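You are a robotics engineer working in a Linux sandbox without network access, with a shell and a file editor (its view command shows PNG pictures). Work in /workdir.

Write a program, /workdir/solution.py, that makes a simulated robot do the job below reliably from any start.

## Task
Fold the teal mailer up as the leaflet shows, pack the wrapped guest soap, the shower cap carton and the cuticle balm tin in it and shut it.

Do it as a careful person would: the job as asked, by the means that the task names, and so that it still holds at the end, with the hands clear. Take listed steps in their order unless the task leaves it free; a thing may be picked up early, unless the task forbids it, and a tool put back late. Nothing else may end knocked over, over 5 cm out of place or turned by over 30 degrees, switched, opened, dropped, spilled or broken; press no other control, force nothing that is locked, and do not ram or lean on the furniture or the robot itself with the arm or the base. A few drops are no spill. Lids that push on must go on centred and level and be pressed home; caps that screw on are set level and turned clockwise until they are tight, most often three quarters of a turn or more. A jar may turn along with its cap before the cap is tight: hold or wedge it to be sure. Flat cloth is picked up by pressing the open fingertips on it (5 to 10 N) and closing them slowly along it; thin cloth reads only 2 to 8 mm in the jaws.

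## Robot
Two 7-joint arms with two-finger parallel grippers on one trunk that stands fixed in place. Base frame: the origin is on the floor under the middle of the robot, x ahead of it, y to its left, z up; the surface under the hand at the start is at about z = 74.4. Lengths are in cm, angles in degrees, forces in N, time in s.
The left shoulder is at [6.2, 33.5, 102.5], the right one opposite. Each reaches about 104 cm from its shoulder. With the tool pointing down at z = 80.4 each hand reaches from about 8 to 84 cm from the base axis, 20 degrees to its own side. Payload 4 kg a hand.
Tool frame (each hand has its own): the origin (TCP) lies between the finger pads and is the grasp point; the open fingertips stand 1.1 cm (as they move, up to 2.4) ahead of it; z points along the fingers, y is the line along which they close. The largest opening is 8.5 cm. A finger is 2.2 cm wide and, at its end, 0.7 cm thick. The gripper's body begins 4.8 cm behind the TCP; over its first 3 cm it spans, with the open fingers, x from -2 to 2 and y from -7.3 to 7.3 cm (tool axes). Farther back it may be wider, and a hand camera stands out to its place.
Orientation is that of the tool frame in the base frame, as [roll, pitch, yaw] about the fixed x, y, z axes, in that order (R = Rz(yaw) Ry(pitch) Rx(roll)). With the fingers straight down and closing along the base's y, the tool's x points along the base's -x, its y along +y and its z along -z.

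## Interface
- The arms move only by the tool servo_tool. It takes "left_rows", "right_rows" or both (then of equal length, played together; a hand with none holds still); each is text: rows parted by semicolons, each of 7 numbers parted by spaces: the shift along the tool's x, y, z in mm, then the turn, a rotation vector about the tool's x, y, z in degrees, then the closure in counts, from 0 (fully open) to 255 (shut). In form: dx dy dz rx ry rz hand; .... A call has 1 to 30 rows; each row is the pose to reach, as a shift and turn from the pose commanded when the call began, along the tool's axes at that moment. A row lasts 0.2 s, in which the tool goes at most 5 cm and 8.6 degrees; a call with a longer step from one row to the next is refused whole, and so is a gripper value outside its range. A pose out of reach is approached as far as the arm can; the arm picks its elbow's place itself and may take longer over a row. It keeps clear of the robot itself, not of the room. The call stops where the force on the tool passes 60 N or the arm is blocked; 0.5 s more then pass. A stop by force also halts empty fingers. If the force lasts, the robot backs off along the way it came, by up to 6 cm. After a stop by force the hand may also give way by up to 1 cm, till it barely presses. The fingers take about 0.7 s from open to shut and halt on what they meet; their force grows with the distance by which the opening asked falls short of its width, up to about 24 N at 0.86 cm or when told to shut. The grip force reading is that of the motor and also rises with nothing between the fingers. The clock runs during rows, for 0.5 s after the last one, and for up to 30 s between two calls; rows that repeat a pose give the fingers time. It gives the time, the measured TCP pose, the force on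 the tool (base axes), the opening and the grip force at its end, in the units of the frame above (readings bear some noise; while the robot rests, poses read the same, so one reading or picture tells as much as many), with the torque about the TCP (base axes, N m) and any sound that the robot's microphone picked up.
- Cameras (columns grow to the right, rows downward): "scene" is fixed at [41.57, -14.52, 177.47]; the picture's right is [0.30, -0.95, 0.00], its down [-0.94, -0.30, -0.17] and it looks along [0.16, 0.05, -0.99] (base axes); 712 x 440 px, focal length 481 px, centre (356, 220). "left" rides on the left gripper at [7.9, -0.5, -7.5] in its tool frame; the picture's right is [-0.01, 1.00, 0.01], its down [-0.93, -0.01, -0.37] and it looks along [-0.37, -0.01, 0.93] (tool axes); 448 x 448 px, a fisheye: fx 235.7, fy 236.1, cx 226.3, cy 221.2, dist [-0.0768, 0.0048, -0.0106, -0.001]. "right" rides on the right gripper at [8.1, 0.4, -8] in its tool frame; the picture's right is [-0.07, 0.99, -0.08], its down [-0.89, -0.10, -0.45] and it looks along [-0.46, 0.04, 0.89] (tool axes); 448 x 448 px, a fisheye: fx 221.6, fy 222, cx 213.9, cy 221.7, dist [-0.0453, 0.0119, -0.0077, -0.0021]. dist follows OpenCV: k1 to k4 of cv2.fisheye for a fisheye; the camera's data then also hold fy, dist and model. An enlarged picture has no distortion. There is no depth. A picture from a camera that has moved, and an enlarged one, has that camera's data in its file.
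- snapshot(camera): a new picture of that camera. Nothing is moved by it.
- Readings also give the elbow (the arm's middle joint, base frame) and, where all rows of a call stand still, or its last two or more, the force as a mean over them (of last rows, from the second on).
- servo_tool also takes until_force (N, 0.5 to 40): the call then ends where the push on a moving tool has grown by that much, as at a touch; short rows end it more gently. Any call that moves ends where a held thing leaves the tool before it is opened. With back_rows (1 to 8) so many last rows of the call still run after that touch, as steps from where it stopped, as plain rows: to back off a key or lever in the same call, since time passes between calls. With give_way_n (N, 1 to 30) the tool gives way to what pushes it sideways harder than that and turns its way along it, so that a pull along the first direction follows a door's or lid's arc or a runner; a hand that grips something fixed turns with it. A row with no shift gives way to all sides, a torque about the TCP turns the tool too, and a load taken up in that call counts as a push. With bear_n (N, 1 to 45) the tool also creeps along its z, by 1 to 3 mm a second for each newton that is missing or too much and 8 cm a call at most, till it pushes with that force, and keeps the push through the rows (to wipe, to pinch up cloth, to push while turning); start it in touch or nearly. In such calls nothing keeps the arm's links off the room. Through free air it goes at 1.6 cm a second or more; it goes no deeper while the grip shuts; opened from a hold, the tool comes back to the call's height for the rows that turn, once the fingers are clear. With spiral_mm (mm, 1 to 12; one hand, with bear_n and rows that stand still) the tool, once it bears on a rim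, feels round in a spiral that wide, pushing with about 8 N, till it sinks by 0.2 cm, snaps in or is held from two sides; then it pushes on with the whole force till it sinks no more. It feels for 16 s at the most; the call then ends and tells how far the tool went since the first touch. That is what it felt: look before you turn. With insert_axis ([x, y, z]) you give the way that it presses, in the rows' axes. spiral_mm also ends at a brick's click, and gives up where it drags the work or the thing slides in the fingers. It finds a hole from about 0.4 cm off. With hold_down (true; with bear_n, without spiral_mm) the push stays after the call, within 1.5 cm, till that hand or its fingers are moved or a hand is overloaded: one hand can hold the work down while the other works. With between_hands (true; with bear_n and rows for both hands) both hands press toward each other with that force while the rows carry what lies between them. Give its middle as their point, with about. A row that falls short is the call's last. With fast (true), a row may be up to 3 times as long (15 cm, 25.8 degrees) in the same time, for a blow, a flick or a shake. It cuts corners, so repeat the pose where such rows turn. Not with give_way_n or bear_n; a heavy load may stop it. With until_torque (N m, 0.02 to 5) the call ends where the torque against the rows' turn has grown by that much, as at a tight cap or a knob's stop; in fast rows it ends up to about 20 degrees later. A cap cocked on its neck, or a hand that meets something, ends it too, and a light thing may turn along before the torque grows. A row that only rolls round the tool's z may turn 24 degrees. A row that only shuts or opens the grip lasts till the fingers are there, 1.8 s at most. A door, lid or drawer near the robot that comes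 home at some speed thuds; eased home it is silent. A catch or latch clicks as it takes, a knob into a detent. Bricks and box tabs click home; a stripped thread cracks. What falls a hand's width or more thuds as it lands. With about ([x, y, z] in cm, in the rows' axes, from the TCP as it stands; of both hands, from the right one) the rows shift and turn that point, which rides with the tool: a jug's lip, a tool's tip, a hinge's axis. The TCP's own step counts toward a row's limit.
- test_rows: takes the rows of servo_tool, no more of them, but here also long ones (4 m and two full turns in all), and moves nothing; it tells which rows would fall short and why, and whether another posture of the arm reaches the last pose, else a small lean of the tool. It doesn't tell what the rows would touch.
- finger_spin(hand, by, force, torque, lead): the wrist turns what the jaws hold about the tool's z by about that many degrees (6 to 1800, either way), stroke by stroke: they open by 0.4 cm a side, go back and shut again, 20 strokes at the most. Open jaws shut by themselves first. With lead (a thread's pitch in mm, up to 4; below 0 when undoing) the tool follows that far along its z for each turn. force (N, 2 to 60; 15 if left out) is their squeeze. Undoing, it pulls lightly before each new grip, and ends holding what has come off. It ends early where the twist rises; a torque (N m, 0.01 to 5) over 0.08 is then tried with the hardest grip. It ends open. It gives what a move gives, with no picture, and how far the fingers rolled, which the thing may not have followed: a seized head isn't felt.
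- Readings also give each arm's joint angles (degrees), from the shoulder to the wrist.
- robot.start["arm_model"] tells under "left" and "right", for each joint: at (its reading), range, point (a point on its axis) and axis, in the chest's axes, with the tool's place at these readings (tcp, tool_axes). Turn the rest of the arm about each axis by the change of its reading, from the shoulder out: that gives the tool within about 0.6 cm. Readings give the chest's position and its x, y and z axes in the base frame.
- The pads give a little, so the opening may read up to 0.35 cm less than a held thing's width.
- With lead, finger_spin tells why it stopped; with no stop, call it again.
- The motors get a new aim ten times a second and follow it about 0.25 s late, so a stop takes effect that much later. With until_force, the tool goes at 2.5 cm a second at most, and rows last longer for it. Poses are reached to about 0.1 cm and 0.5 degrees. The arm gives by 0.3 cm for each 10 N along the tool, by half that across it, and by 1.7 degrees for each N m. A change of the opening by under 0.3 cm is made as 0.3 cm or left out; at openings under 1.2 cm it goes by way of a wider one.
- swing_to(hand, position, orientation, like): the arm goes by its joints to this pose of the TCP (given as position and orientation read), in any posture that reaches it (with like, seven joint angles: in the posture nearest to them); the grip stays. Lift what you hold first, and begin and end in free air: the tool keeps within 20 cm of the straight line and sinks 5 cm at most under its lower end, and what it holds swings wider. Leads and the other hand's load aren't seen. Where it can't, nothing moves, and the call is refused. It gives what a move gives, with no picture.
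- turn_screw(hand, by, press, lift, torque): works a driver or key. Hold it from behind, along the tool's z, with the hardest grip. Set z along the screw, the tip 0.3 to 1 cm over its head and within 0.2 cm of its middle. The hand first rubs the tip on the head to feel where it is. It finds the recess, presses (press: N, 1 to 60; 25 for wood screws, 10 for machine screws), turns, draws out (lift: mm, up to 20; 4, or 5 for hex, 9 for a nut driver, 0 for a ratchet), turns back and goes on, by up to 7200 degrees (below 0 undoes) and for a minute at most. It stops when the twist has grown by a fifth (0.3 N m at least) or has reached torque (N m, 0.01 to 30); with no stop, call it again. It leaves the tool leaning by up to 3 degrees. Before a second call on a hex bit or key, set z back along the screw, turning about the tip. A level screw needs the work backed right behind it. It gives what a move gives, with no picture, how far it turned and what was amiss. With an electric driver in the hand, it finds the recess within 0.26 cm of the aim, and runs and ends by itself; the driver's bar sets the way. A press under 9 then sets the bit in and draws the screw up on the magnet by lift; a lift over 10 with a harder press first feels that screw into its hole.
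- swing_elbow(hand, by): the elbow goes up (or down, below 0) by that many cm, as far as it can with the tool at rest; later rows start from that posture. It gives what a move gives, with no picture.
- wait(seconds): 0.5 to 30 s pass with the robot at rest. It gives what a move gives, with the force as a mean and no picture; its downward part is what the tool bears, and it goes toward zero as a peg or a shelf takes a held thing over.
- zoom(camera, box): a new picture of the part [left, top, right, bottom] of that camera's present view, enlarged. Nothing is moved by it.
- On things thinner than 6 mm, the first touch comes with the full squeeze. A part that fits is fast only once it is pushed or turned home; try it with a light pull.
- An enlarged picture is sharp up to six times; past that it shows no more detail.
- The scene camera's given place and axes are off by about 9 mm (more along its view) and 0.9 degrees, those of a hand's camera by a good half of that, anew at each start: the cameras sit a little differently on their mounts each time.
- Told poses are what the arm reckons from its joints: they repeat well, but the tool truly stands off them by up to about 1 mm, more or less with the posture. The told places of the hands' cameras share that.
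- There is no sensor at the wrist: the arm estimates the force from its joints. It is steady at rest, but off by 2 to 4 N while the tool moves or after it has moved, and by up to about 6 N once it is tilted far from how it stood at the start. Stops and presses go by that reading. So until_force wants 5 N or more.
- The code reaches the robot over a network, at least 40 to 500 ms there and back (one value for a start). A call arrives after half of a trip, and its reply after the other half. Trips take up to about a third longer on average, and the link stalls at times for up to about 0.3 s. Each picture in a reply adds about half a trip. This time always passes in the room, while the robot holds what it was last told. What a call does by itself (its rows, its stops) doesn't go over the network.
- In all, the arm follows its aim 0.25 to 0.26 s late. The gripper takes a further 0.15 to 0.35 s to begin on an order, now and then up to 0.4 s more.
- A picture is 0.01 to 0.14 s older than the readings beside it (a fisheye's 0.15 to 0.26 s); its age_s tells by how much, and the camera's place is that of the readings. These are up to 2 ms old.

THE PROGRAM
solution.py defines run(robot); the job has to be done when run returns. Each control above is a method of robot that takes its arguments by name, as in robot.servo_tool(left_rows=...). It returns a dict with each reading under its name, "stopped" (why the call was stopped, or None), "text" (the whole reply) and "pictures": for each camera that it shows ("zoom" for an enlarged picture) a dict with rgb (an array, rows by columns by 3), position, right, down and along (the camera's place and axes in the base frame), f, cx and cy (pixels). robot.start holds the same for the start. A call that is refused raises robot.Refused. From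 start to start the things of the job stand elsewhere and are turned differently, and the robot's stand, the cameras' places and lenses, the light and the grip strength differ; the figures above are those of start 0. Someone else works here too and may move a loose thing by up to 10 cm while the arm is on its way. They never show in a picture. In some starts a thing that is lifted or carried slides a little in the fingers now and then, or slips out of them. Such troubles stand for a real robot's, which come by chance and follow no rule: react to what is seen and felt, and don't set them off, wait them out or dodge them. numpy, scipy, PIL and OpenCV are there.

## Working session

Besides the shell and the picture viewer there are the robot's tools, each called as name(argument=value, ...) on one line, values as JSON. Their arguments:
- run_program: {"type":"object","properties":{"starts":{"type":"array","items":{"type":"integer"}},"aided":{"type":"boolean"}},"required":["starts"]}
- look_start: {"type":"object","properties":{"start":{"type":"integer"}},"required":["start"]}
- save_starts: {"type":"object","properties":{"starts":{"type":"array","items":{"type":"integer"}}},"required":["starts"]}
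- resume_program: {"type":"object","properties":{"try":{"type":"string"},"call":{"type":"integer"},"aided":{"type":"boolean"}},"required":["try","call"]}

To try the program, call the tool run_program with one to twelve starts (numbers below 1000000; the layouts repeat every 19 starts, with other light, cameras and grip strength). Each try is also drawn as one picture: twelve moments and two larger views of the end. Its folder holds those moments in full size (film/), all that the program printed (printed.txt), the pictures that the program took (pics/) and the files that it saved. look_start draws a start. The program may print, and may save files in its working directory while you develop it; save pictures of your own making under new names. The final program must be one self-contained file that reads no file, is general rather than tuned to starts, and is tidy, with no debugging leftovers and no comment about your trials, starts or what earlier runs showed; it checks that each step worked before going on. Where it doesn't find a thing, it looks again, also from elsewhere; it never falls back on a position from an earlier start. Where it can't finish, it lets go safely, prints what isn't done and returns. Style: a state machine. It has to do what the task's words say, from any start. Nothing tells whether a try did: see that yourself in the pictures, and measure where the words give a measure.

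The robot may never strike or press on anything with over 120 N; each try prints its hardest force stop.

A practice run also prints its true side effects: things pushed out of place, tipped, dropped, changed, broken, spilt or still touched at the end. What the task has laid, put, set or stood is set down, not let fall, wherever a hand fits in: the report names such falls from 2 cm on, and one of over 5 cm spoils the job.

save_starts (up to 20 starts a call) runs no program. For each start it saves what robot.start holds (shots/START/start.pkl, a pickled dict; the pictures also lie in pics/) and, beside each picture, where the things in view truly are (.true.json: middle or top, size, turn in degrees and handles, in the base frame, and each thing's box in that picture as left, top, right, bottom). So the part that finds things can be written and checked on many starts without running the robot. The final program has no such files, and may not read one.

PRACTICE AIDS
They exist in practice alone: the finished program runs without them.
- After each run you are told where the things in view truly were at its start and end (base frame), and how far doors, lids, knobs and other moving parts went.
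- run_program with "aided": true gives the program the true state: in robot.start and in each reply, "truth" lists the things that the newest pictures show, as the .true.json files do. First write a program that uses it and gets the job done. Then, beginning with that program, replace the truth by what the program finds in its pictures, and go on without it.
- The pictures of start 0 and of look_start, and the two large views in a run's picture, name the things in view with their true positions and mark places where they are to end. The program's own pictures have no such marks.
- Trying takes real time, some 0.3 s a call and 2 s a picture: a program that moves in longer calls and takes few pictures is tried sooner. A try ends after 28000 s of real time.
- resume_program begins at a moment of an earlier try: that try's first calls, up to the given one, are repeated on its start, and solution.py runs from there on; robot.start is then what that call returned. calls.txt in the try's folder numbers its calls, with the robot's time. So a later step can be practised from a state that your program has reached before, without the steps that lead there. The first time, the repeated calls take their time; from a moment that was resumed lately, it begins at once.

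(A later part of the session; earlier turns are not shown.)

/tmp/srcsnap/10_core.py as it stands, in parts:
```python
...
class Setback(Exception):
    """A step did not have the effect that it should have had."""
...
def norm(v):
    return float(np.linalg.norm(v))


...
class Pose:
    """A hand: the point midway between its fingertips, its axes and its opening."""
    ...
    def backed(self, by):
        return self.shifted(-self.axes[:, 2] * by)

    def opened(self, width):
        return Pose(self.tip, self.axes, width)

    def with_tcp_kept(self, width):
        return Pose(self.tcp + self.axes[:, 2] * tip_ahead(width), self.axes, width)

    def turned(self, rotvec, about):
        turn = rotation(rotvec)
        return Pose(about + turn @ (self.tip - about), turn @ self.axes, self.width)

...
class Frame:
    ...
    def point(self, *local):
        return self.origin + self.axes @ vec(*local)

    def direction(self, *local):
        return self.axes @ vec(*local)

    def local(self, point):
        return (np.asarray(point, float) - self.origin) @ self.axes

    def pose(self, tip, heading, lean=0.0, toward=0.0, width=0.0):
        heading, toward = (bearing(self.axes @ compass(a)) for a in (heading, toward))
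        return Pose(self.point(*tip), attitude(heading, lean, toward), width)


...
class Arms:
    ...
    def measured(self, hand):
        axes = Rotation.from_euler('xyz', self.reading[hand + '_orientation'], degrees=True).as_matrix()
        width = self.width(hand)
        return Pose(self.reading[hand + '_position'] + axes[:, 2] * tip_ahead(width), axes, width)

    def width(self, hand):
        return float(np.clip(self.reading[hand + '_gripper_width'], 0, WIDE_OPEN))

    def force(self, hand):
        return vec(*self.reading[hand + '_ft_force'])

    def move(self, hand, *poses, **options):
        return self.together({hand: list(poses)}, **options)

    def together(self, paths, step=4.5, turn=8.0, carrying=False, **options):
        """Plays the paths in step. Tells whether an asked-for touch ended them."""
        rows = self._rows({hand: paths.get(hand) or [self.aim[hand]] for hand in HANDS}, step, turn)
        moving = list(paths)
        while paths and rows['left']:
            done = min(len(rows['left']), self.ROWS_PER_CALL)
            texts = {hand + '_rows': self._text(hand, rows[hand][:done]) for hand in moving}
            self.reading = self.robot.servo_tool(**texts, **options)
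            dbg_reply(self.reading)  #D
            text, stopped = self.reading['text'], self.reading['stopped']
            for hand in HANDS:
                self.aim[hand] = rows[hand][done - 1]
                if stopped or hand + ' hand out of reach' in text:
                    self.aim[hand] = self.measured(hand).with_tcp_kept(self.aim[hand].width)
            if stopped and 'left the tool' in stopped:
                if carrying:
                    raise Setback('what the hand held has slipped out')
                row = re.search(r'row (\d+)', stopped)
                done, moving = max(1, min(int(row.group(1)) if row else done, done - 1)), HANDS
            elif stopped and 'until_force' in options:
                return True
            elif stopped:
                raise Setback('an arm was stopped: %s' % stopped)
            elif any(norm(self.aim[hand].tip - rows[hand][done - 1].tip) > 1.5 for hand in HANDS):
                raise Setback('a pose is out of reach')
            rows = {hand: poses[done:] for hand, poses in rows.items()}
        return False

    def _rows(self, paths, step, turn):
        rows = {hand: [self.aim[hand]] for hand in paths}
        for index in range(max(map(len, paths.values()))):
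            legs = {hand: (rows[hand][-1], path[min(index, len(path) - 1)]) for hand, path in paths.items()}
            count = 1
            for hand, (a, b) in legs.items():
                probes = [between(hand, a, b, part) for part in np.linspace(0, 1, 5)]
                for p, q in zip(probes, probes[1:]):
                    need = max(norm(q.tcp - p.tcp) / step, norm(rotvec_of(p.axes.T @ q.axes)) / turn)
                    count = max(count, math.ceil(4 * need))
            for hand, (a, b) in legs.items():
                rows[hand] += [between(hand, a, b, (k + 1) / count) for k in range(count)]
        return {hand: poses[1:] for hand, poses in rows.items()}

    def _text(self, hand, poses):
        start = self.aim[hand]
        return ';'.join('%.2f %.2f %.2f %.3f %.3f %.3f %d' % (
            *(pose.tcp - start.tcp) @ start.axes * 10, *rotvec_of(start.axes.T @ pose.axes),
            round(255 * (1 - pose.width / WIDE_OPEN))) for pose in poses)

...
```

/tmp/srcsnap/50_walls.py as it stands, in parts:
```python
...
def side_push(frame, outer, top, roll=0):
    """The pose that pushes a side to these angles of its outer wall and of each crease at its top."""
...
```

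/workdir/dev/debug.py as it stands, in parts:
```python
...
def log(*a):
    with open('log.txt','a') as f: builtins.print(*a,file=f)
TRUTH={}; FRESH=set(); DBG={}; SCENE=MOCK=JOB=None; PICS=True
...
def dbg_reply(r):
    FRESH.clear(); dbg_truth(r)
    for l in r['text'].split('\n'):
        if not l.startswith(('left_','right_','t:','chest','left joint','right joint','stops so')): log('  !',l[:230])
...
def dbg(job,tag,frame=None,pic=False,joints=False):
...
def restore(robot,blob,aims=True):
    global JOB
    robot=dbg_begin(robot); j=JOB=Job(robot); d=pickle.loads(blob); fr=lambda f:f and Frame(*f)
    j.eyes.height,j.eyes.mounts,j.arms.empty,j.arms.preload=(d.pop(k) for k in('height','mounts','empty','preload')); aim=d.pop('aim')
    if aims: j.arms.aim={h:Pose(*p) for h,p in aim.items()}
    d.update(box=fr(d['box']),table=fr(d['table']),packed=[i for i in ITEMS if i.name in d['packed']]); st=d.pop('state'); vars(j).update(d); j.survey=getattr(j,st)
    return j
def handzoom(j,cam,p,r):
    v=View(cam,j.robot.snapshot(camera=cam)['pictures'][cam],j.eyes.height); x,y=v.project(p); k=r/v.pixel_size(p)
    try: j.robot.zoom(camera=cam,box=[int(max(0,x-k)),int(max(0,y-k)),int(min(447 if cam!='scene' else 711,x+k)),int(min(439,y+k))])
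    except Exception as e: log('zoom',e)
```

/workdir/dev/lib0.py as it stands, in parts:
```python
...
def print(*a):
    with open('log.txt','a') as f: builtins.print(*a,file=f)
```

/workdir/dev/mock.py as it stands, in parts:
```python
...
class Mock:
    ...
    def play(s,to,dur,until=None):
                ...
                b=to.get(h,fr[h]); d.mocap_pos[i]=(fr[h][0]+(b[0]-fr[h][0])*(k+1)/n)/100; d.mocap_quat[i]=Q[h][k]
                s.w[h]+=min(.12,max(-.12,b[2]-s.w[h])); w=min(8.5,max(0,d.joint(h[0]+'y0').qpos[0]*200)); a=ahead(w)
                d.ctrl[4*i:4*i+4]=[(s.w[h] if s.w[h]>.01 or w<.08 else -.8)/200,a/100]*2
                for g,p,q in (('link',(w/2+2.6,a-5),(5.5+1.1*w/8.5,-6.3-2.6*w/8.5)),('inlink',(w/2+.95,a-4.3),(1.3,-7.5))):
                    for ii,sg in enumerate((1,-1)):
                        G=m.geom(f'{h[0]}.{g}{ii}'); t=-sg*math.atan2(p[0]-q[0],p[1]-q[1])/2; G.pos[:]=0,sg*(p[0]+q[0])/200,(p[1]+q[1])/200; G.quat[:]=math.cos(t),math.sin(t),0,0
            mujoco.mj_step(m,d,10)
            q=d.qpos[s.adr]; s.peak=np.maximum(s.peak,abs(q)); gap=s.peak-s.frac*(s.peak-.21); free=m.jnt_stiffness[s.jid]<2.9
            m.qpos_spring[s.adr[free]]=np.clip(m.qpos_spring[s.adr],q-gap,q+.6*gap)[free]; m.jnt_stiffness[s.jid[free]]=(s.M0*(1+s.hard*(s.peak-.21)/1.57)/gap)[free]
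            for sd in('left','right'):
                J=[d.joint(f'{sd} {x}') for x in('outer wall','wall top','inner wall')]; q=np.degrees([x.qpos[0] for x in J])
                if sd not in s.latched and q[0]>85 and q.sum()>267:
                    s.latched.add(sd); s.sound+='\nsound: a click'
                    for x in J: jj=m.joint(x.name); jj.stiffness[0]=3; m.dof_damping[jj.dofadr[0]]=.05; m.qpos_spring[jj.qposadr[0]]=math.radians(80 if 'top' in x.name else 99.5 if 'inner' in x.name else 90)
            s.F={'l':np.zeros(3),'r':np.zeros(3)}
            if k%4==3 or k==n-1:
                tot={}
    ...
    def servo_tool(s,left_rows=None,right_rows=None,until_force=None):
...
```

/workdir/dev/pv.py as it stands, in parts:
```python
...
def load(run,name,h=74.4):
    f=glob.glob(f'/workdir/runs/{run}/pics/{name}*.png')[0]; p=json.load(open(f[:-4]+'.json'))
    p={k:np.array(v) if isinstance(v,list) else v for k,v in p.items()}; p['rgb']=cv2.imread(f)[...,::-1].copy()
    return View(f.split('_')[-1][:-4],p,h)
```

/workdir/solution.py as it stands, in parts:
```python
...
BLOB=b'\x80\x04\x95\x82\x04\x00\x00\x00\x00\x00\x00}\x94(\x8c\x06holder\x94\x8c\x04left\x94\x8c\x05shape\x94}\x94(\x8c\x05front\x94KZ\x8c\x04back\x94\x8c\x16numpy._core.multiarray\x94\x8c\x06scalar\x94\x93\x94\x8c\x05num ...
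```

```bash
cd /workdir && cat runs/037_start17/log.txt | cut -c1-260 | head -90
```

```text
== survey #0
seen T [52.   2.7 75.1] 0.9689067201604814 {'left': 0.0, 'right': 0.0}
  ! stopped in row 18 (left hand): the force on the tool changed by as much as was asked; the commanded pose now lies on the row's line, as far along as the tool got
T 74.68 [35.8  0.  74.7] -3 {'scene': array([ 0.2,  0.2, -1.9,  0.2, -0.7, -0.8]), 'left': array([-0.4, -0.4,  1.1, -0.2,  0.4, -0.7]), 'right': array([ 0.7,  0.1, -0.1,  0.5, -0.2, -0. ])}
fit #23 t=42 r=40 [52.1 2.7 74.7] -96.6 match 0.96 |M[-0. -0.2 0.2] -0.4
== make_room #23
fit #29 t=49 r=47 [52.1 2.7 74.7] -96.6 match 0.96 |M[-0.1 -0.2 0.2] -0.4
  item wrapped [ 64.6 -23.4] 37 score 0.24 err [0.4 0. ] 2
  item shower  [ 40.6 -26.2] 153 score 0.19 err [ 0.1 -0.3] -0
  item cuticle [47.4 33.4] 41 score 0.30 err [0.  0.1] -5
aside cuticle balm tin [57.  33.  74.7]
  item cuticle [47.2 33.4] -12 score 0.48 err [-0.2  0.1] -58
  item cuticle [47.2 33.4] -34 score 0.33 err [-0.2  0.1] -80
gripped #38 t=63 |l[-30. -8.5 0.5] F[ 0 -1 -2] w3.73 |r[32.1 -1.4 24.7] F[-2 0 -1] w0.00 |M[-0.1 -0.2 0.2] -0 0
== make_room #43
fit #49 t=76 r=74 [52.1 2.7 74.7] -96.6 match 0.97 |M[-0. -0.2 0.2] -0.4
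  item wrapped [ 64.6 -23.4] 37 score 0.24 err [0.4 0. ] 2
  item shower  [ 40.6 -26.2] 152 score 0.19 err [ 0.1 -0.3] -1
  item cuticle [57.4 32.6] -45 score 0.51 err [ 0.1 -0.1] 89
aside shower cap carton [ 57.  -42.   74.7]
  item shower  [ 40.4 -26.2] 153 score 0.22 err [-0.1 -0.3] -0
  item shower  [ 40.2 -26.2] 153 score 0.23 err [-0.3 -0.3] -0
gripped #58 t=91 |l[-25.5 -8.1 24.6] F[ 1 -2 0] w5.02 |r[30.1 -8.4 0.5] F[ 0 0 -1] w3.37 |M[-0. -0.2 0.2] -0 0
== make_room #63
fit #69 t=106 r=100 [52.1 2.7 74.7] -96.6 match 0.98 |M[-0. -0.2 0.2] -0.4
  item wrapped [ 64.6 -23.4] 37 score 0.24 err [0.4 0. ] 2
  item shower  [ 57.4 -41.8] 152 score 0.19 err [0.2 0.2] -1
  item cuticle [57.4 33. ] -43 score 0.51 err [0.1 0.3] -89
aside wrapped guest soap [ 66.  -35.   74.7]
  item wrapped [ 64.4 -23.8] 35 score 0.28 err [ 0.2 -0.4] 0
  item wrapped [ 64.2 -23.8] 36 score 0.29 err [ 0.  -0.4] 1
gripped #78 t=119 |l[-25.5 -8.1 24.6] F[ 0 -1 -2] w5.02 |r[24.8 15. 0.6] F[ 1 -2 -2] w4.49 |M[-0. -0.2 0.2] -0 0
== make_room #83
fit #89 t=133 r=123 [52.1 2.7 74.7] -96.6 match 0.97 |M[-0.1 -0.2 0.2] -0.4
  item wrapped [ 66.6 -35. ] 37 score 0.25 err [ 0.3 -0.3] 1
  item shower  [ 57.4 -41.8] 152 score 0.20 err [0.2 0.2] -1
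  item cuticle [57.4 33. ] -41 score 0.51 err [0.1 0.3] -87
== slide_to_edge #89
fit #93 t=136 r=129 [52.1 2.7 74.7] -96.6 match 0.97 |M[-0.1 -0.2 0.2] -0.4
slid #100 t=149 |l[-17.6 -0.9 10.3] F[ 0 1 -1] w0.00 |r[ 8. 8. 10.4] F[ 0 -1 0] w0.00 |M[ 1.2 -1. 0.2] 4 0
== slide_to_edge #107
fit #111 t=160 r=160 [ 41.7 -10.9 74.7] -134.0 match 0.90 |M[-0.2 -0.2 0.2] -0.0
slid #117 t=170 |l[-13.2 -2.1 10.3] F[ 1 0 -1] w0.00 |r[ 6.9 14.1 10.3] F[ 1 -1 -1] w0.00 |M[-0.1 -0.3 0.2] 0 0
== slide_to_edge #124
fit #128 t=180 r=189 [ 43.1 -10.5 74.7] -138.0 match 0.89 |M[-0.1 -0.2 0.2] 0.0
== raise_front_wall #128
over #132 t=189 |l[ 6.6 -13.1 0.4] F[ 3 -1 -2] w0.00[ 16 57 -24 143 27 -49 36] |r[1. 3. 0.7] F[-1 -3 16] w7.23[ -4 51 -24 98 -4 47 -58] |M[-0.1 -0.2 0.2] 0 0
up #134 t=196 |l[ 7.3 -3. 3.4] F[ 2 -4 1] w0.00[ 16 52 -31 126 27 -27 25] |r[1. 3.1 0.7] F[-1 -2 16] w7.23[ -4 51 -24 98 -4 47 -58] |M[-0.1 -0.2 0.2] 0 0 fw=135
  ! stopped in row 4 (right hand): the held thing left the tool; the commanded pose is now the measured one
free #137 t=201 |l[ 6. -12. 9.] F[ 1 0 -1] w0.00 |r[1. 3. 8.8] F[-1 1 -1] w7.00 |M[-0.1 -0.2 0.2] 0 0 fw=67
fit #144 t=213 r=222 [ 43.2 -10.6 74.7] -137.9 match 0.88 front=67 |M[-0.1 -0.3 0.2] -0.1 fw=67
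== raise_back_wall #144
back over #151 t=231 |l[-4. 14.4 10.5] F[ 4 -2 2] w0.20 |r[ 6.4 20.6 0.4] F[-3 0 12] w0.00 |M[0.1 9.9 3.9] -1 141 fw=-51 llw=1 l=1
back up #154 t=239 |l[-4.2 -6.6 3.2] F[ 2 -2 0] w0.20 |r[27.9 10.1 11.9] F[-2 1 -2] w0.00 |M[0. 0. 0.3] 0 0 bw=55 fw=69
fit #160 t=247 r=286 [51. -0. 74.7] -89.6 match 0.79 back=54 |M[-0. -0. 0.3] -0.4 bw=54 fw=85 llw=1
== turn_ears_in #164
back ear #167 t=266 |l[5.6 7.2 2.3] F[ 0 -2 0] w0.00 |r[-4.3 -5.7 3.3] F[2 1 0] w0.20 |M[0. 0. 0.3] 0 0 bw=31 fw=89 lbe=172 llw=1
front ear #169 t=273 |l[ 5.9 -3.8 2.7] F[ 0 0 -2] w0.00 |r[-4.2 -5.7 3.3] F[2 0 0] w0.20 |M[ 0. -0.1 0.3] 0 0 bw=43 fw=89 lbe=89 lfe=171
ears #170 t=275 |l[14.7 -3.5 10.2] F[-1 -1 -1] w0.00 |r[-4.3 -5.7 3.3] F[3 1 0] w0.20 |M[0. 0. 0.2] 0 0 bw=43 fw=89 lbe=89 lfe=88
fit #175 t=280 r=360 [51.1 -0.1 74.7] -89.4 match 0.73 back=42 |M[-0.1 -0.1 0.3] -0.6 bw=43 fw=89 lbe=89 lfe=88
== turn_ears_in #179
back ear #182 t=298 |l[-4.1 -5.6 3.4] F[-2 -1 -2] w0.20 |r[5.6 7. 2.2] F[-1 0 0] w0.00 |M[-0.2 -0.1 0.3] 0 0 bw=26 fw=90 lfe=87 rbe=172
front ear #184 t=305 |l[-4.1 -5.6 3.4] F[ 0 -2 -1] w0.20 |r[ 5.9 -4. 2.6] F[-2 2 -1] w0.00 |M[-0.1 -0.2 0.3] 0 0 bw=41 fw=89 lbe=89 lfe=87 rbe=89 rfe=172
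ears #185 t=308 |l[-4.1 -5.6 3.4] F[ 1 -2 0] w0.20 |r[14.5 -3.7 10.2] F[-1 0 -1] w0.00 |M[-0.1 -0.1 0.3] 0 0 bw=41 fw=89 lbe=89 lfe=87 rbe=89 rfe=88
fit #190 t=312 r=434 [51.1 0.1 74.7] -90.5 match 0.83 back=41 |M[ 0. -0.2 0.3] 0.5 bw=41 fw=89 lbe=89 lfe=87 rbe=89 rfe=88
== roll_first_side #190
under #192 t=318 |l[-5.5 -6.8 4.8] F[ 2 -3 2] w0.20 |r[17.4 -0.6 6.1] F[-2 1 -1] w0.00 |M[-0.8 -0.3 3.5] -1 20 fw=70 lbe=89 lfe=87 low=20 rbe=89 rfe=87 row=2 rwt=1
raised #193 t=321 |l[-4.1 -6.7 3.2] F[ 0 -2 0] w0.20 |r[10.3 -0.7 9.2] F[-2 0 -2] w0.00 |M[-0.2 -0.2 0.3] 0 0 fw=69 lbe=89 lfe=87 low=7 rbe=89 rfe=88 riw=5 row=85 rwt=6
upright #197 t=335 |l[8.2 1.8 6.9] F[ 0 -3 -1] w8.50 |r[-4.4 -5.7 3.2] F[-1 -1 -1] w0.20 |M[ 0.1 -0.1 0.2] -1 0 fw=90 lbe=89 lfe=87 llw=12 low=6 l=3 rbe=89 rfe=88 row=39 rwt=1
held #199 t=337 |l[8.1 1.9 6.2] F[ 0 -2 8] w8.50 |r[-4.4 -5.7 3.2] F[ 1 0 -1] w0.20 |M[ 0.1 -0.2 0.2] -1 0 bw=92 fw=91 lbe=89 lfe=88 llw=6 low=6 rbe=89 rfe=88 row=39 rwt=1
raised #201 t=345 |l[-8.1 1.9 6.1] F[1 0 5] w8.50 |r[10.3 -0.6 9.2] F[-1 -1 -2] w0.00 |M[-0.1 -0.2 0.3] -1 1 lbe=88 lfe=87 llw=8 low=4 rbe=89 rfe=90 riw=4 rlw=-1 row=87 rwt=4
rolled #202 t=352 |l[-8.1 1.9 6.1] F[ 2 -1 6] w8.50 |r[ 9. -0.6 3.3] F[-1 -1 -1] w1.82 |M[-0.1 -0.4 0.2] -2 0 lbe=88 lfe=86 llw=6 low=4 rbe=90 rfe=90 riw=69 rlw=-1 row=89 rwt=95
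squeezed #203 t=354 |l[-8.1 1.9 6.1] F[ 2 -2 6] w8.50 |r[ 9.6 -0.1 1.3] F[ 3 -2 6] w0.63 |M[ 0.2 -0.4 0.2] -1 0 bw=88 lbe=88 lfe=80 llw=2 low=3 rbe=90 rfe=90 riw=108 row=90 rwt=72
side #204 t=360 |l[-8.1 1.9 6.1] F[ 3 -1 5] w8.50 |r[22.1 -3.2 6. ] F[-2 0 -1] w3.04 |M[ 0.4 -0.7 0.4] -3 1 bw=86 fw=92 lbe=88 lfe=79 llw=3 low=2 l=1 row=51 rwt=51
fit #209 t=369 r=548 [50.7 -0.4 74.7] -92.7 match 0.60 |M[-0.2 -0.4 0.3] -0.3 bw=84 fw=92 lbe=88 lfe=79 llw=3 low=1 l=1 rbe=89
== roll_second_side #209
under #213 t=381 |l[17.2 -0.6 6.3] F[-1 -3 0] w0.00 |r[-5.7 -5.9 4.9] F[4 0 0] w0.20 |M[-0.2 -0.1 3.7] 1 21 bw=60 fw=84 lbe=88 lfe=76 low=5 rbe=88 riw=58 row=43 rwt=48
raised #214 t=384 |l[10.2 -0.6 9.4] F[ 0 -3 -1] w0.00 |r[-4.2 -6. 3.4] F[ 1 -1 2] w0.20 |M[ 0.5 -0.1 0.5] -0 1 fw=85 lbe=90 lfe=90 liw=5 llw=2 low=90 lwt=5 rbe=88 riw=58 row=43 rwt=48
rolled #216 t=391 |l[ 8.2 -0.5 5.2] F[-3 -7 27] w3.33 |r[-4.3 -5.7 3.3] F[-1 1 0] w0.20 |M[0.3 0. 0.2] -0 0 bw=61 fw=90 lbe=90 lfe=90 liw=107 low=90 lwt=9 rbe=88 riw=58 row=43 rwt=48
  ! stopped in row 5 (left hand): the force on the tool passed its limit at 71 N (the readings are from after the stop); the commanded pose is now the measured one
SETBACK an arm was stopped: stopped in row 5 (left hand): the force on the tool passed its limit at 71 N (the readings are from after the stop); the commanded pose is now the measured one #218 t=393 |l[-8.2 -0.3 5.1] F[-1 0 1] w3.27[ 30 34 -11 119 -97 -19 67] 
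  ! stopped in row 7 (left hand): the held thing left the tool; the commanded pose is now the measured one
== roll_second_side #222
  ! stopped in row 6 (right hand): the held thing left the tool; the commanded pose is now the measured one
SETBACK row 1 steps farther than a row can; nothing moved #227 t=417 |l[-4.2 -5.8 3.2] F[ 1 -1 -1] w0.20[-14 52 -51 112 36 21 41] |r[14.6 -3.7 13.6] F[-3 -1 -1] w0.00[-49 44 -66 125 11 15 32] |M[ 4.9 -0.3 3.9] -0 14 bw=51 fw=80 lbe=88 lfe=1 liw=58 low=2 lwt=19
== roll_second_side #230
  ! stopped in row 13 (left hand): the held thing left the tool; the commanded pose is now the measured one
SETBACK row 1 steps farther than a row can; nothing moved #235 t=432 |l[-22.2 -1.2 13.3] F[ 2 -2 -2] w0.00[-68 68 -69 123 -1 14 25] |r[ 4.2 -5.9 3.2] F[-3 -1 -3] w0.23[-10 47 -44 118 36 12 34] |M[-3. -0.4 3.5] -0 18 bw=49 fw=73 lbe=88 lfe=14 liw=46 low=-6 lwt=
== roll_second_side #238
  ! stopped in row 9 (right hand): the held thing left the tool; the commanded pose is now the measured one
```

```bash
cd /workdir && python3 - <<'E'
import re
def sub(f,a,b,n=1):
    s=open(f).read(); assert s.count(a)>=1,(f,a); open(f,'w').write(s.replace(a,b) if n==0 else s.replace(a,b,n))
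f='src/10_core.py'
s=open(f).read()
a=s.index("    def together(self"); b=s.index("    def _rows(self")
s=s[:a]+'''    def together(self, paths, step=4.5, turn=8.0, carrying=False, **options):
        """Plays the paths in step. Tells whether an asked-for touch ended them."""
        rows = self._rows(paths, step, turn)
        while any(rows.values()):
            sent = {hand: poses[:self.ROWS_PER_CALL] for hand, poses in rows.items()}
            texts = {hand + '_rows': self._text(hand, poses) for hand, poses in sent.items()}
            self.reading = self.robot.servo_tool(**texts, **options)
            dbg_reply(self.reading)  #D
            stopped = self.reading['stopped']
            for hand, poses in sent.items():
                self.aim[hand] = poses[-1]
                if stopped or hand + ' hand out of reach' in self.reading['text']:
                    self.aim[hand] = self.measured(hand).with_tcp_kept(poses[-1].width)
            if not stopped:
                if any(norm(self.aim[hand].tip - poses[-1].tip) > 1.5 for hand, poses in sent.items()):
                    raise Setback('a pose is out of reach')
                rows = {hand: poses[self.ROWS_PER_CALL:] for hand, poses in rows.items()}
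            elif 'left the tool' in stopped:
                if carrying:
                    raise Setback('what the hand held has slipped out')
                row = re.search(r'row (\\d+)', stopped)
                rows = self._rows({hand: poses[min(int(row.group(1)) if row else 99, len(sent[hand])) - 1:]
                                   for hand, poses in rows.items()}, step, turn)
            elif 'until_force' in options:
                return True
            else:
                raise Setback('an arm was stopped: %s' % stopped)
        return False

'''+s[b:]
s=s.replace("for index in range(max(map(len, paths.values()))):","for index in range(max(map(len, paths.values()), default=0)):")
open(f,'w').write(s)
sub('dev/mock.py','q+.6*gap','q+.22*gap')
E
cat > dev/r1.py <<'E'
def run(robot):
    j=restore(robot,BLOB,False); A=j.arms; F=j.box; h='right'; A.aim[h]=side_push(F,90,0)
    def d(t): log(t,'w%.2f g%.1f'%(A.width(h),A.reading[h+'_grip_force']),F.local(A.measured(h).tip),A.force(h)@F.axes,'L',A.force('left'),np.round(A.measured('left').tip[2],2),[TRUTH['right '+n]['now'] for n in('outer wall','wall top','inner wall')])
    d('start')
    log(A.move(h,*[side_push(F,90,top) for top in range(5,81,5)],step=.4,until_force=18)); d('rolled')
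    P=lambda u,z,w:F.pose((u,0,z),90,26,-90,w)
    def away(): A.move(h,*[A.aim[h].opened(3)]*3,A.aim[h].opened(3).backed(8),*[Pose(F.point(u,-3,z),side_push(F,90,0).axes,3) for u,z in ((11,11),(22,8))]); d('unwound')
    A.move(h,P(8.8,2.6,2.2)); away()
    poses=[side_push(F,90,45).turned(F.direction(0,a,0)*F.side,F.point(9.58,0,.1)) for a in (38,25,12,0)]
    A.move(h,poses[0].backed(6),poses[0]); d('at'); dbg(j,'at',pic=True,joints=True)
    A.move(h,*poses); d('up')
    log(A.move(h,*[side_push(F,90,top) for top in range(50,81,5)],step=.4,until_force=18)); d('rolled')
    A.move(h,P(8.8,2.6,2.2),step=.5)
    for w in (.6,.5):
        A.move(h,*[P(9.15,2.4,1.4)]*2,*[P(9.33,2.4,w)]*4,step=.5); d('closed')
        A.move(h,P(9.33,.9,w),step=.2); d('stroke')
        A.move(h,*[P(9.33,1.2,1.4)]*3); d('opened')
    away()
E
python3 - <<'E'
import pickle;print(list(pickle.load(open('/workdir/runs/037_start17/states.pkl','rb'))))
E
dev/R 037_start17 190 r1.py
```

```text
[0, 23, 43, 63, 83, 89, 107, 124, 128, 144, 164, 179, 190, 209, 222, 230, 238]
```

resume_program(try="037_start17", call=201, aided=true)

```text
start 17: the program ran to its end; ended at 382 s after 16 calls; force stops 0; side effects: guest box left front ear is still touched; guest box left dust is still touched; picture: runs/040_start17/film.png
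truly, at the start (base frame, cm): teal mailer middle [51.9, 2.8, 74.9], turned -97.0 degrees; wrapped guest soap middle [64.2, -23.4, 75.7], turned -145.0 degrees; teal mailer inside top [52.3, 2.8, 75.0], turned -97.0 degrees; shower cap carton middle [40.5, -25.9, 75.7], turned -27.0 degrees; cuticle balm tin middle [47.4, 33.3, 75.6], turned -134.0 degrees; teal mailer right inner wall middle [49.7, -15.8, 74.9], turned to 0.0 degrees (shut 90.0, open 0.0); teal mailer right wall top middle [50.1, -12.7, 74.9], turned to 0.0 degrees (shut 90.0, open 0.0); teal mailer right outer wall middle [50.4, -9.6, 74.9], turned to -0.0 degrees (shut 90.0, open 0.0); teal mailer left front ear middle [45.1, 15.5, 74.9], turned to -0.0 degrees (shut 90.0, open 0.0); teal mailer right back ear middle [58.8, -9.9, 74.9], turned to 0.0 degrees (shut 90.0, open 0.0); teal mailer right front ear middle [42.3, -7.9, 74.9], turned to -0.0 degrees (shut 90.0, open 0.0); teal mailer left outer wall middle [53.4, 15.2, 74.9], turned to -0.0 degrees (shut 90.0, open 0.0); teal mailer left wall top middle [53.8, 18.3, 74.9], turned to 0.0 degrees (shut 90.0, open 0.0); teal mailer front wall middle [43.5, 3.8, 74.9], turned to 0.0 degrees (shut 90.0, open 0.0); teal mailer left inner wall middle [54.2, 21.4, 74.9], turned to 0.0 degrees (shut 90.0, open 0.0); teal mailer right lid wing middle [67.6, -10.1, 74.9], turned to 0.0 degrees (shut 90.0, open 0.0)
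truly, at the end (base frame, cm): teal mailer middle [50.4, 0.0, 74.9], turned -93.0 degrees; wrapped guest soap middle [66.3, -34.7, 75.7], turned -144.0 degrees; teal mailer inside top [50.8, 0.0, 75.0], turned -93.0 degrees; shower cap carton middle [57.2, -42.0, 75.7], turned -27.0 degrees; cuticle balm tin middle [57.3, 32.7, 75.6], turned -134.0 degrees; teal mailer left back ear middle [54.2, 9.2, 77.8], turned to 88.5 degrees (shut 90.0, open 0.0); teal mailer left front ear middle [47.8, 9.8, 77.6], turned to 82.3 degrees (shut 90.0, open 0.0); teal mailer left lid wing middle [57.0, 10.5, 86.4], turned to 1.6 degrees (shut 90.0, open 0.0); teal mailer left outer wall middle [51.1, 12.4, 75.2], turned to 4.5 degrees (shut 90.0, open 0.0); teal mailer left wall top middle [51.3, 15.6, 75.4], turned to 0.3 degrees (shut 90.0, open 0.0); teal mailer back wall middle [56.1, -0.4, 77.8], turned to 86.9 degrees (shut 90.0, open 0.0); teal mailer left inner wall middle [51.4, 18.6, 75.7], turned to 0.1 degrees (shut 90.0, open 0.0); teal mailer lid middle [56.5, -0.4, 86.2], turned to 1.2 degrees (shut 90.0, open 0.0); teal mailer front wall middle [44.8, 0.3, 77.8], turned to 91.3 degrees (shut 90.0, open 0.0); teal mailer right wall top middle [49.8, -9.4, 80.7], turned to 88.4 degrees (shut 90.0, open 0.0); teal mailer right lid wing middle [55.9, -11.3, 86.4], turned to -1.1 degrees (shut 90.0, open 0.0)
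truly, parts that move: teal mailer right inner wall turns from 90 (shut) to 0 (open) degrees: 0 at the start, 0 to 101.9 on the way, 92.1 at the end; teal mailer right wall top turns from 90 (shut) to 0 (open) degrees: 0 at the start, 0 to 100.3 on the way, 88.4 at the end; teal mailer right outer wall turns from 90 (shut) to 0 (open) degrees: -0 at the start, -0 to 90.4 on the way, 89.6 at the end; teal mailer left front ear turns from 90 (shut) to 0 (open) degrees: -0 at the start, -0 to 86.9 on the way, 82.3 at the end; teal mailer right back ear turns from 90 (shut) to 0 (open) degrees: 0 at the start, 0 to 90 on the way, 89.5 at the end; teal mailer right front ear turns from 90 (shut) to 0 (open) degrees: -0 at the start, -0 to 89.9 on the way, 89.5 at the end; teal mailer left outer wall turns from 90 (shut) to 0 (open) degrees: -0 at the start, -0 to 4.8 on the way, 4.5 at the end; teal mailer left wall top turns from 90 (shut) to 0 (open) degrees: 0 at the start, 0 to 0.3 on the way, 0.3 at the end
```

```bash
cd /workdir && dev/L | cut -c1-260
```

```text
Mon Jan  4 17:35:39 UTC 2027
start w0.00 g22.4 [10.2 -0.6  9.2] [-1.  -0.5 -2.3] L [-0.3 -1.2  5.4] 80.81 [86.8, 4.0, 3.5]
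False
rolled w1.88 g0.7 [ 9.  -0.6  3.3] [-1.1 -0.9 -0.5] L [-1.3 -1.7  5.8] 80.82 [89.3, 99.9, 61.7]
unwound w3.00 g0.1 [22.1 -3.1  7.9] [-3.2  1.  -2.5] L [-1.1 -1.6  6. ] 80.81 [50.2, 55.0, 31.4]
at w4.79 g0.0 [11.9 -0.5  4.9] [-2.7  0.7 -2.5] L [-0.7 -2.7  6. ] 80.8 [52.2, 57.7, 32.0]
at #6 t=359 |l[-8.1 1.9 6.1] F[ 3 -1 6] w8.50[-45 98 -77 96 26 37 83] |r[11.9 -0.5 4.9] F[-3 1 -2] w4.79[-61 103 -66 127 -7 -10 38] |M[ 0.1 -0.7 0.2] -3 0 bw=87 lbe=88 lfe=84 llw=3 low=4 rbe=89 rfe=89 riw=32 rlw=-1 row=52 rwt=57
up w4.85 g0.1 [ 8.5 -0.6  5.2] [-2.   0.3 -1.5] L [-1.  -2.3  5.6] 80.8 [81.1, 64.2, 34.9]
False
rolled w1.85 g0.5 [ 8.9 -0.6  3.3] [ 0.5 -0.4 -0.1] L [-1.7 -0.7  6.1] 80.79 [90.4, 99.4, 60.4]
closed w1.09 g11.0 [ 9.5 -0.1  2.5] [ 0.2 -3.1  2.8] L [-1.3 -1.5  6.3] 80.79 [89.9, 73.5, 101.9]
  ! heard: click, click
stroke w0.73 g3.9 [9.6 0.1 1.1] [ 2.1 -0.7  3.7] L [-1.7 -1.3  6.6] 80.78 [89.6, 88.3, 92.1]
opened w1.39 g0.0 [ 9.5 -0.1  1.1] [ 1.  -1.3 -1.7] L [-1.7 -1.4  6.8] 80.79 [89.6, 88.3, 92.1]
closed w0.76 g7.0 [ 9.6 -0.1  2.3] [ 2.3 -1.2 -1.8] L [-2.1 -1.2  6.3] 80.78 [89.6, 88.3, 92.1]
stroke w0.73 g7.5 [9.6 0.  1.4] [ 3.4 -2.2  7.9] L [-2.  -1.2  6. ] 80.78 [89.7, 88.4, 92.1]
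opened w1.35 g0.1 [ 9.5 -0.1  1.1] [ 0.1 -2.4 -1.6] L [-2.  -1.2  6.3] 80.78 [89.7, 88.4, 92.1]
unwound w2.97 g0.1 [22.1 -3.1  8. ] [-1.3  0.3 -1.3] L [-1.9 -1.2  6.1] 80.78 [89.6, 88.4, 92.1]
```

```bash
cd /workdir && cat > dev/r1.py <<'E'
def run(robot):
    j=restore(robot,BLOB,False); A=j.arms; F=j.box; h='right'; A.aim[h]=side_push(F,90,0)
    def d(t): log(t,'w%.2f g%.1f'%(A.width(h),A.reading[h+'_grip_force']),np.round(F.local(A.measured(h).tip),2).tolist(),A.force(h)@F.axes,'L',A.force('left'),[TRUTH['right '+n]['now'] for n in('outer wall','wall top','inner wall')])
    A.move(h,*[side_push(F,90,top) for top in range(5,81,5)],step=.4,until_force=18); d('rolled')
    P=lambda u,z,w:F.pose((u,0,z),90,26,-90,w)
    A.move(h,P(8.8,2.6,2.2),step=.5)
    w=.6
    A.move(h,*[P(9.15,2.4,1.4)]*2,*[P(9.33,2.4,w)]*4,step=.5); d('closed')
    A.move(h,*[P(9.33,2.4,w)]*3); d('closed')
    A.move(h,P(9.33,.9,w),step=.2); d('stroke')
    A.move(h,*[P(9.33,1.2,1.8)]*3,P(9.33,7.4,1.8),*[P(9.3,7.4,0)]*3,P(9.3,6.9,0)); d('over')
    for z in (6.5,6.3,6.1,5.9,5.7,5.5,5.2,4.9):
        A.move(h,P(9.3,z,0),step=.2); d('press')
    A.move(h,P(9.3,8,0)); d('off')
    A.move(h,P(13,12,8)); handzoom(j,'left',F.point(9,0,2),7)
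E
dev/R 037_start17 190 r1.py
```

```text
(no output)
```

resume_program(try="037_start17", call=201, aided=true)

```text
start 17: the program ran to its end; ended at 374 s after 20 calls; force stops 0; side effects: guest box left front ear is still touched; picture: runs/041_start17/film.png
truly, at the start (base frame, cm): teal mailer middle [51.9, 2.8, 74.9], turned -97.0 degrees; wrapped guest soap middle [64.2, -23.4, 75.7], turned -145.0 degrees; teal mailer inside top [52.3, 2.8, 75.0], turned -97.0 degrees; shower cap carton middle [40.5, -25.9, 75.7], turned -27.0 degrees; cuticle balm tin middle [47.4, 33.3, 75.6], turned -134.0 degrees; teal mailer right inner wall middle [49.7, -15.8, 74.9], turned to 0.0 degrees (shut 90.0, open 0.0); teal mailer right wall top middle [50.1, -12.7, 74.9], turned to 0.0 degrees (shut 90.0, open 0.0); teal mailer right outer wall middle [50.4, -9.6, 74.9], turned to -0.0 degrees (shut 90.0, open 0.0); teal mailer left front ear middle [45.1, 15.5, 74.9], turned to -0.0 degrees (shut 90.0, open 0.0); teal mailer right back ear middle [58.8, -9.9, 74.9], turned to 0.0 degrees (shut 90.0, open 0.0); teal mailer right front ear middle [42.3, -7.9, 74.9], turned to -0.0 degrees (shut 90.0, open 0.0); teal mailer left outer wall middle [53.4, 15.2, 74.9], turned to -0.0 degrees (shut 90.0, open 0.0); teal mailer left wall top middle [53.8, 18.3, 74.9], turned to 0.0 degrees (shut 90.0, open 0.0); teal mailer front wall middle [43.5, 3.8, 74.9], turned to 0.0 degrees (shut 90.0, open 0.0); teal mailer left inner wall middle [54.2, 21.4, 74.9], turned to 0.0 degrees (shut 90.0, open 0.0); teal mailer right lid wing middle [67.6, -10.1, 74.9], turned to 0.0 degrees (shut 90.0, open 0.0)
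truly, at the end (base frame, cm): teal mailer middle [50.6, -1.0, 75.5], turned -93.0 degrees; wrapped guest soap middle [66.3, -34.7, 75.7], turned -144.0 degrees; teal mailer inside top [51.0, -1.0, 75.6], turned -93.0 degrees; shower cap carton middle [57.2, -42.0, 75.7], turned -27.0 degrees; teal mailer left back ear middle [54.3, 8.4, 77.8], turned to 88.5 degrees (shut 90.0, open 0.0); teal mailer right lid wing middle [56.1, -11.6, 87.5], turned to -1.1 degrees (shut 90.0, open 0.0); teal mailer left front ear middle [47.8, 9.6, 77.6], turned to 66.7 degrees (shut 90.0, open 0.0); teal mailer left lid wing middle [57.1, 10.2, 86.3], turned to 1.8 degrees (shut 90.0, open 0.0); teal mailer right wall top middle [50.1, -10.0, 81.8], turned to 96.9 degrees (shut 90.0, open 0.0); teal mailer left outer wall middle [51.2, 11.4, 74.9], turned to 3.4 degrees (shut 90.0, open 0.0); teal mailer left wall top middle [51.3, 14.6, 74.9], turned to 0.3 degrees (shut 90.0, open 0.0); teal mailer right outer wall middle [50.1, -10.4, 78.9], turned to 89.6 degrees (shut 90.0, open 0.0); teal mailer right inner wall middle [50.1, -9.9, 78.9], turned to 82.4 degrees (shut 90.0, open 0.0); teal mailer right back ear middle [53.4, -10.4, 78.9], turned to 89.5 degrees (shut 90.0, open 0.0); teal mailer right front ear middle [47.0, -10.0, 78.7], turned to 89.5 degrees (shut 90.0, open 0.0); teal mailer left inner wall middle [51.5, 17.7, 75.0], turned to 0.1 degrees (shut 90.0, open 0.0)
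truly, parts that move: teal mailer right inner wall turns from 90 (shut) to 0 (open) degrees: 0 at the start, 0 to 106 on the way, 82.4 at the end; teal mailer right wall top turns from 90 (shut) to 0 (open) degrees: 0 at the start, 0 to 100.4 on the way, 96.9 at the end; teal mailer right outer wall turns from 90 (shut) to 0 (open) degrees: -0 at the start, -0 to 90.4 on the way, 89.6 at the end; teal mailer left front ear turns from 90 (shut) to 0 (open) degrees: -0 at the start, -0 to 86.9 on the way, 66.7 at the end; teal mailer right back ear turns from 90 (shut) to 0 (open) degrees: 0 at the start, 0 to 90 on the way, 89.5 at the end; teal mailer right front ear turns from 90 (shut) to 0 (open) degrees: -0 at the start, -0 to 90 on the way, 89.5 at the end; teal mailer left outer wall turns from 90 (shut) to 0 (open) degrees: -0 at the start, -0 to 4.5 on the way, 3.4 at the end; teal mailer left wall top turns from 90 (shut) to 0 (open) degrees: 0 at the start, 0 to 0.3 on the way, 0.3 at the end
```

```bash
cd /workdir && dev/L | cut -c1-260
```

```text
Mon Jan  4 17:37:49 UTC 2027
rolled w1.82 g0.8 [9.03, -0.64, 3.24] [-1.1 -1.4 -0.2] L [-1.3 -1.6  5.9] [89.3, 100.4, 63.2]
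closed w0.76 g4.4 [9.53, -0.13, 2.46] [ 1.7 -2.4  2.1] L [-0.3 -0.9  5.8] [89.7, 73.1, 105.8]
closed w0.69 g2.0 [9.57, -0.12, 2.41] [ 1.6 -1.6  0.9] L [-0.5 -1.5  5.9] [89.8, 74.3, 106.0]
  ! stopped in row 5 (right hand): the held thing left the tool; the commanded pose is now the measured one
stroke w0.63 g1.9 [9.5, 0.11, 1.04] [ 3.  -1.1  1.3] L [-1.9  0.9 -1.7] [90.4, 83.6, 96.8]
over w0.00 g20.0 [9.3, 0.06, 6.9] [ 1.  -1.2 -0.9] L [-2.1 -1.1 -0.4] [89.6, 83.8, 95.5]
press w0.00 g19.9 [9.25, 0.03, 6.6] [ 0.4 -1.   0.5] L [-2.  -1.2 -0.5] [89.5, 84.9, 94.3]
press w0.00 g21.2 [9.21, 0.03, 6.55] [ 0.  -0.9  2.9] L [-1.8 -1.1 -0.6] [89.5, 86.5, 92.8]
  ! heard: click, click
press w0.00 g19.9 [9.09, 0.11, 6.48] [-0.6 -0.9  6.1] L [-1.7 -1.2 -0.6] [89.6, 88.5, 90.8]
press w0.00 g20.0 [9.08, 0.11, 6.45] [-0.8 -1.2  9.9] L [-1.7 -1.1 -0.5] [89.6, 88.5, 90.8]
press w0.00 g20.6 [9.07, 0.11, 6.43] [-0.3 -1.7 11.9] L [-1.5 -1.1 -0.6] [89.6, 88.9, 90.8]
press w0.00 g20.3 [9.07, 0.09, 6.36] [ 0.  -2.6 14.8] L [-1.5 -1.1 -0.7] [89.6, 95.0, 85.4]
press w0.00 g20.0 [9.04, 0.11, 6.31] [ 0.7 -4.1 19.7] L [-1.7 -1.3  0.3] [90.0, 96.4, 83.7]
press w0.00 g20.2 [8.97, -0.03, 5.84] [-0.9 -5.1 17.1] L [-1.3 -2.3  0.1] [89.5, 97.3, 82.3]
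off w0.00 g20.6 [9.31, 0.03, 8.02] [-0.2 -2.1 -1.8] L [-3.1 -2.  -0.1] [89.6, 96.9, 82.4]
```

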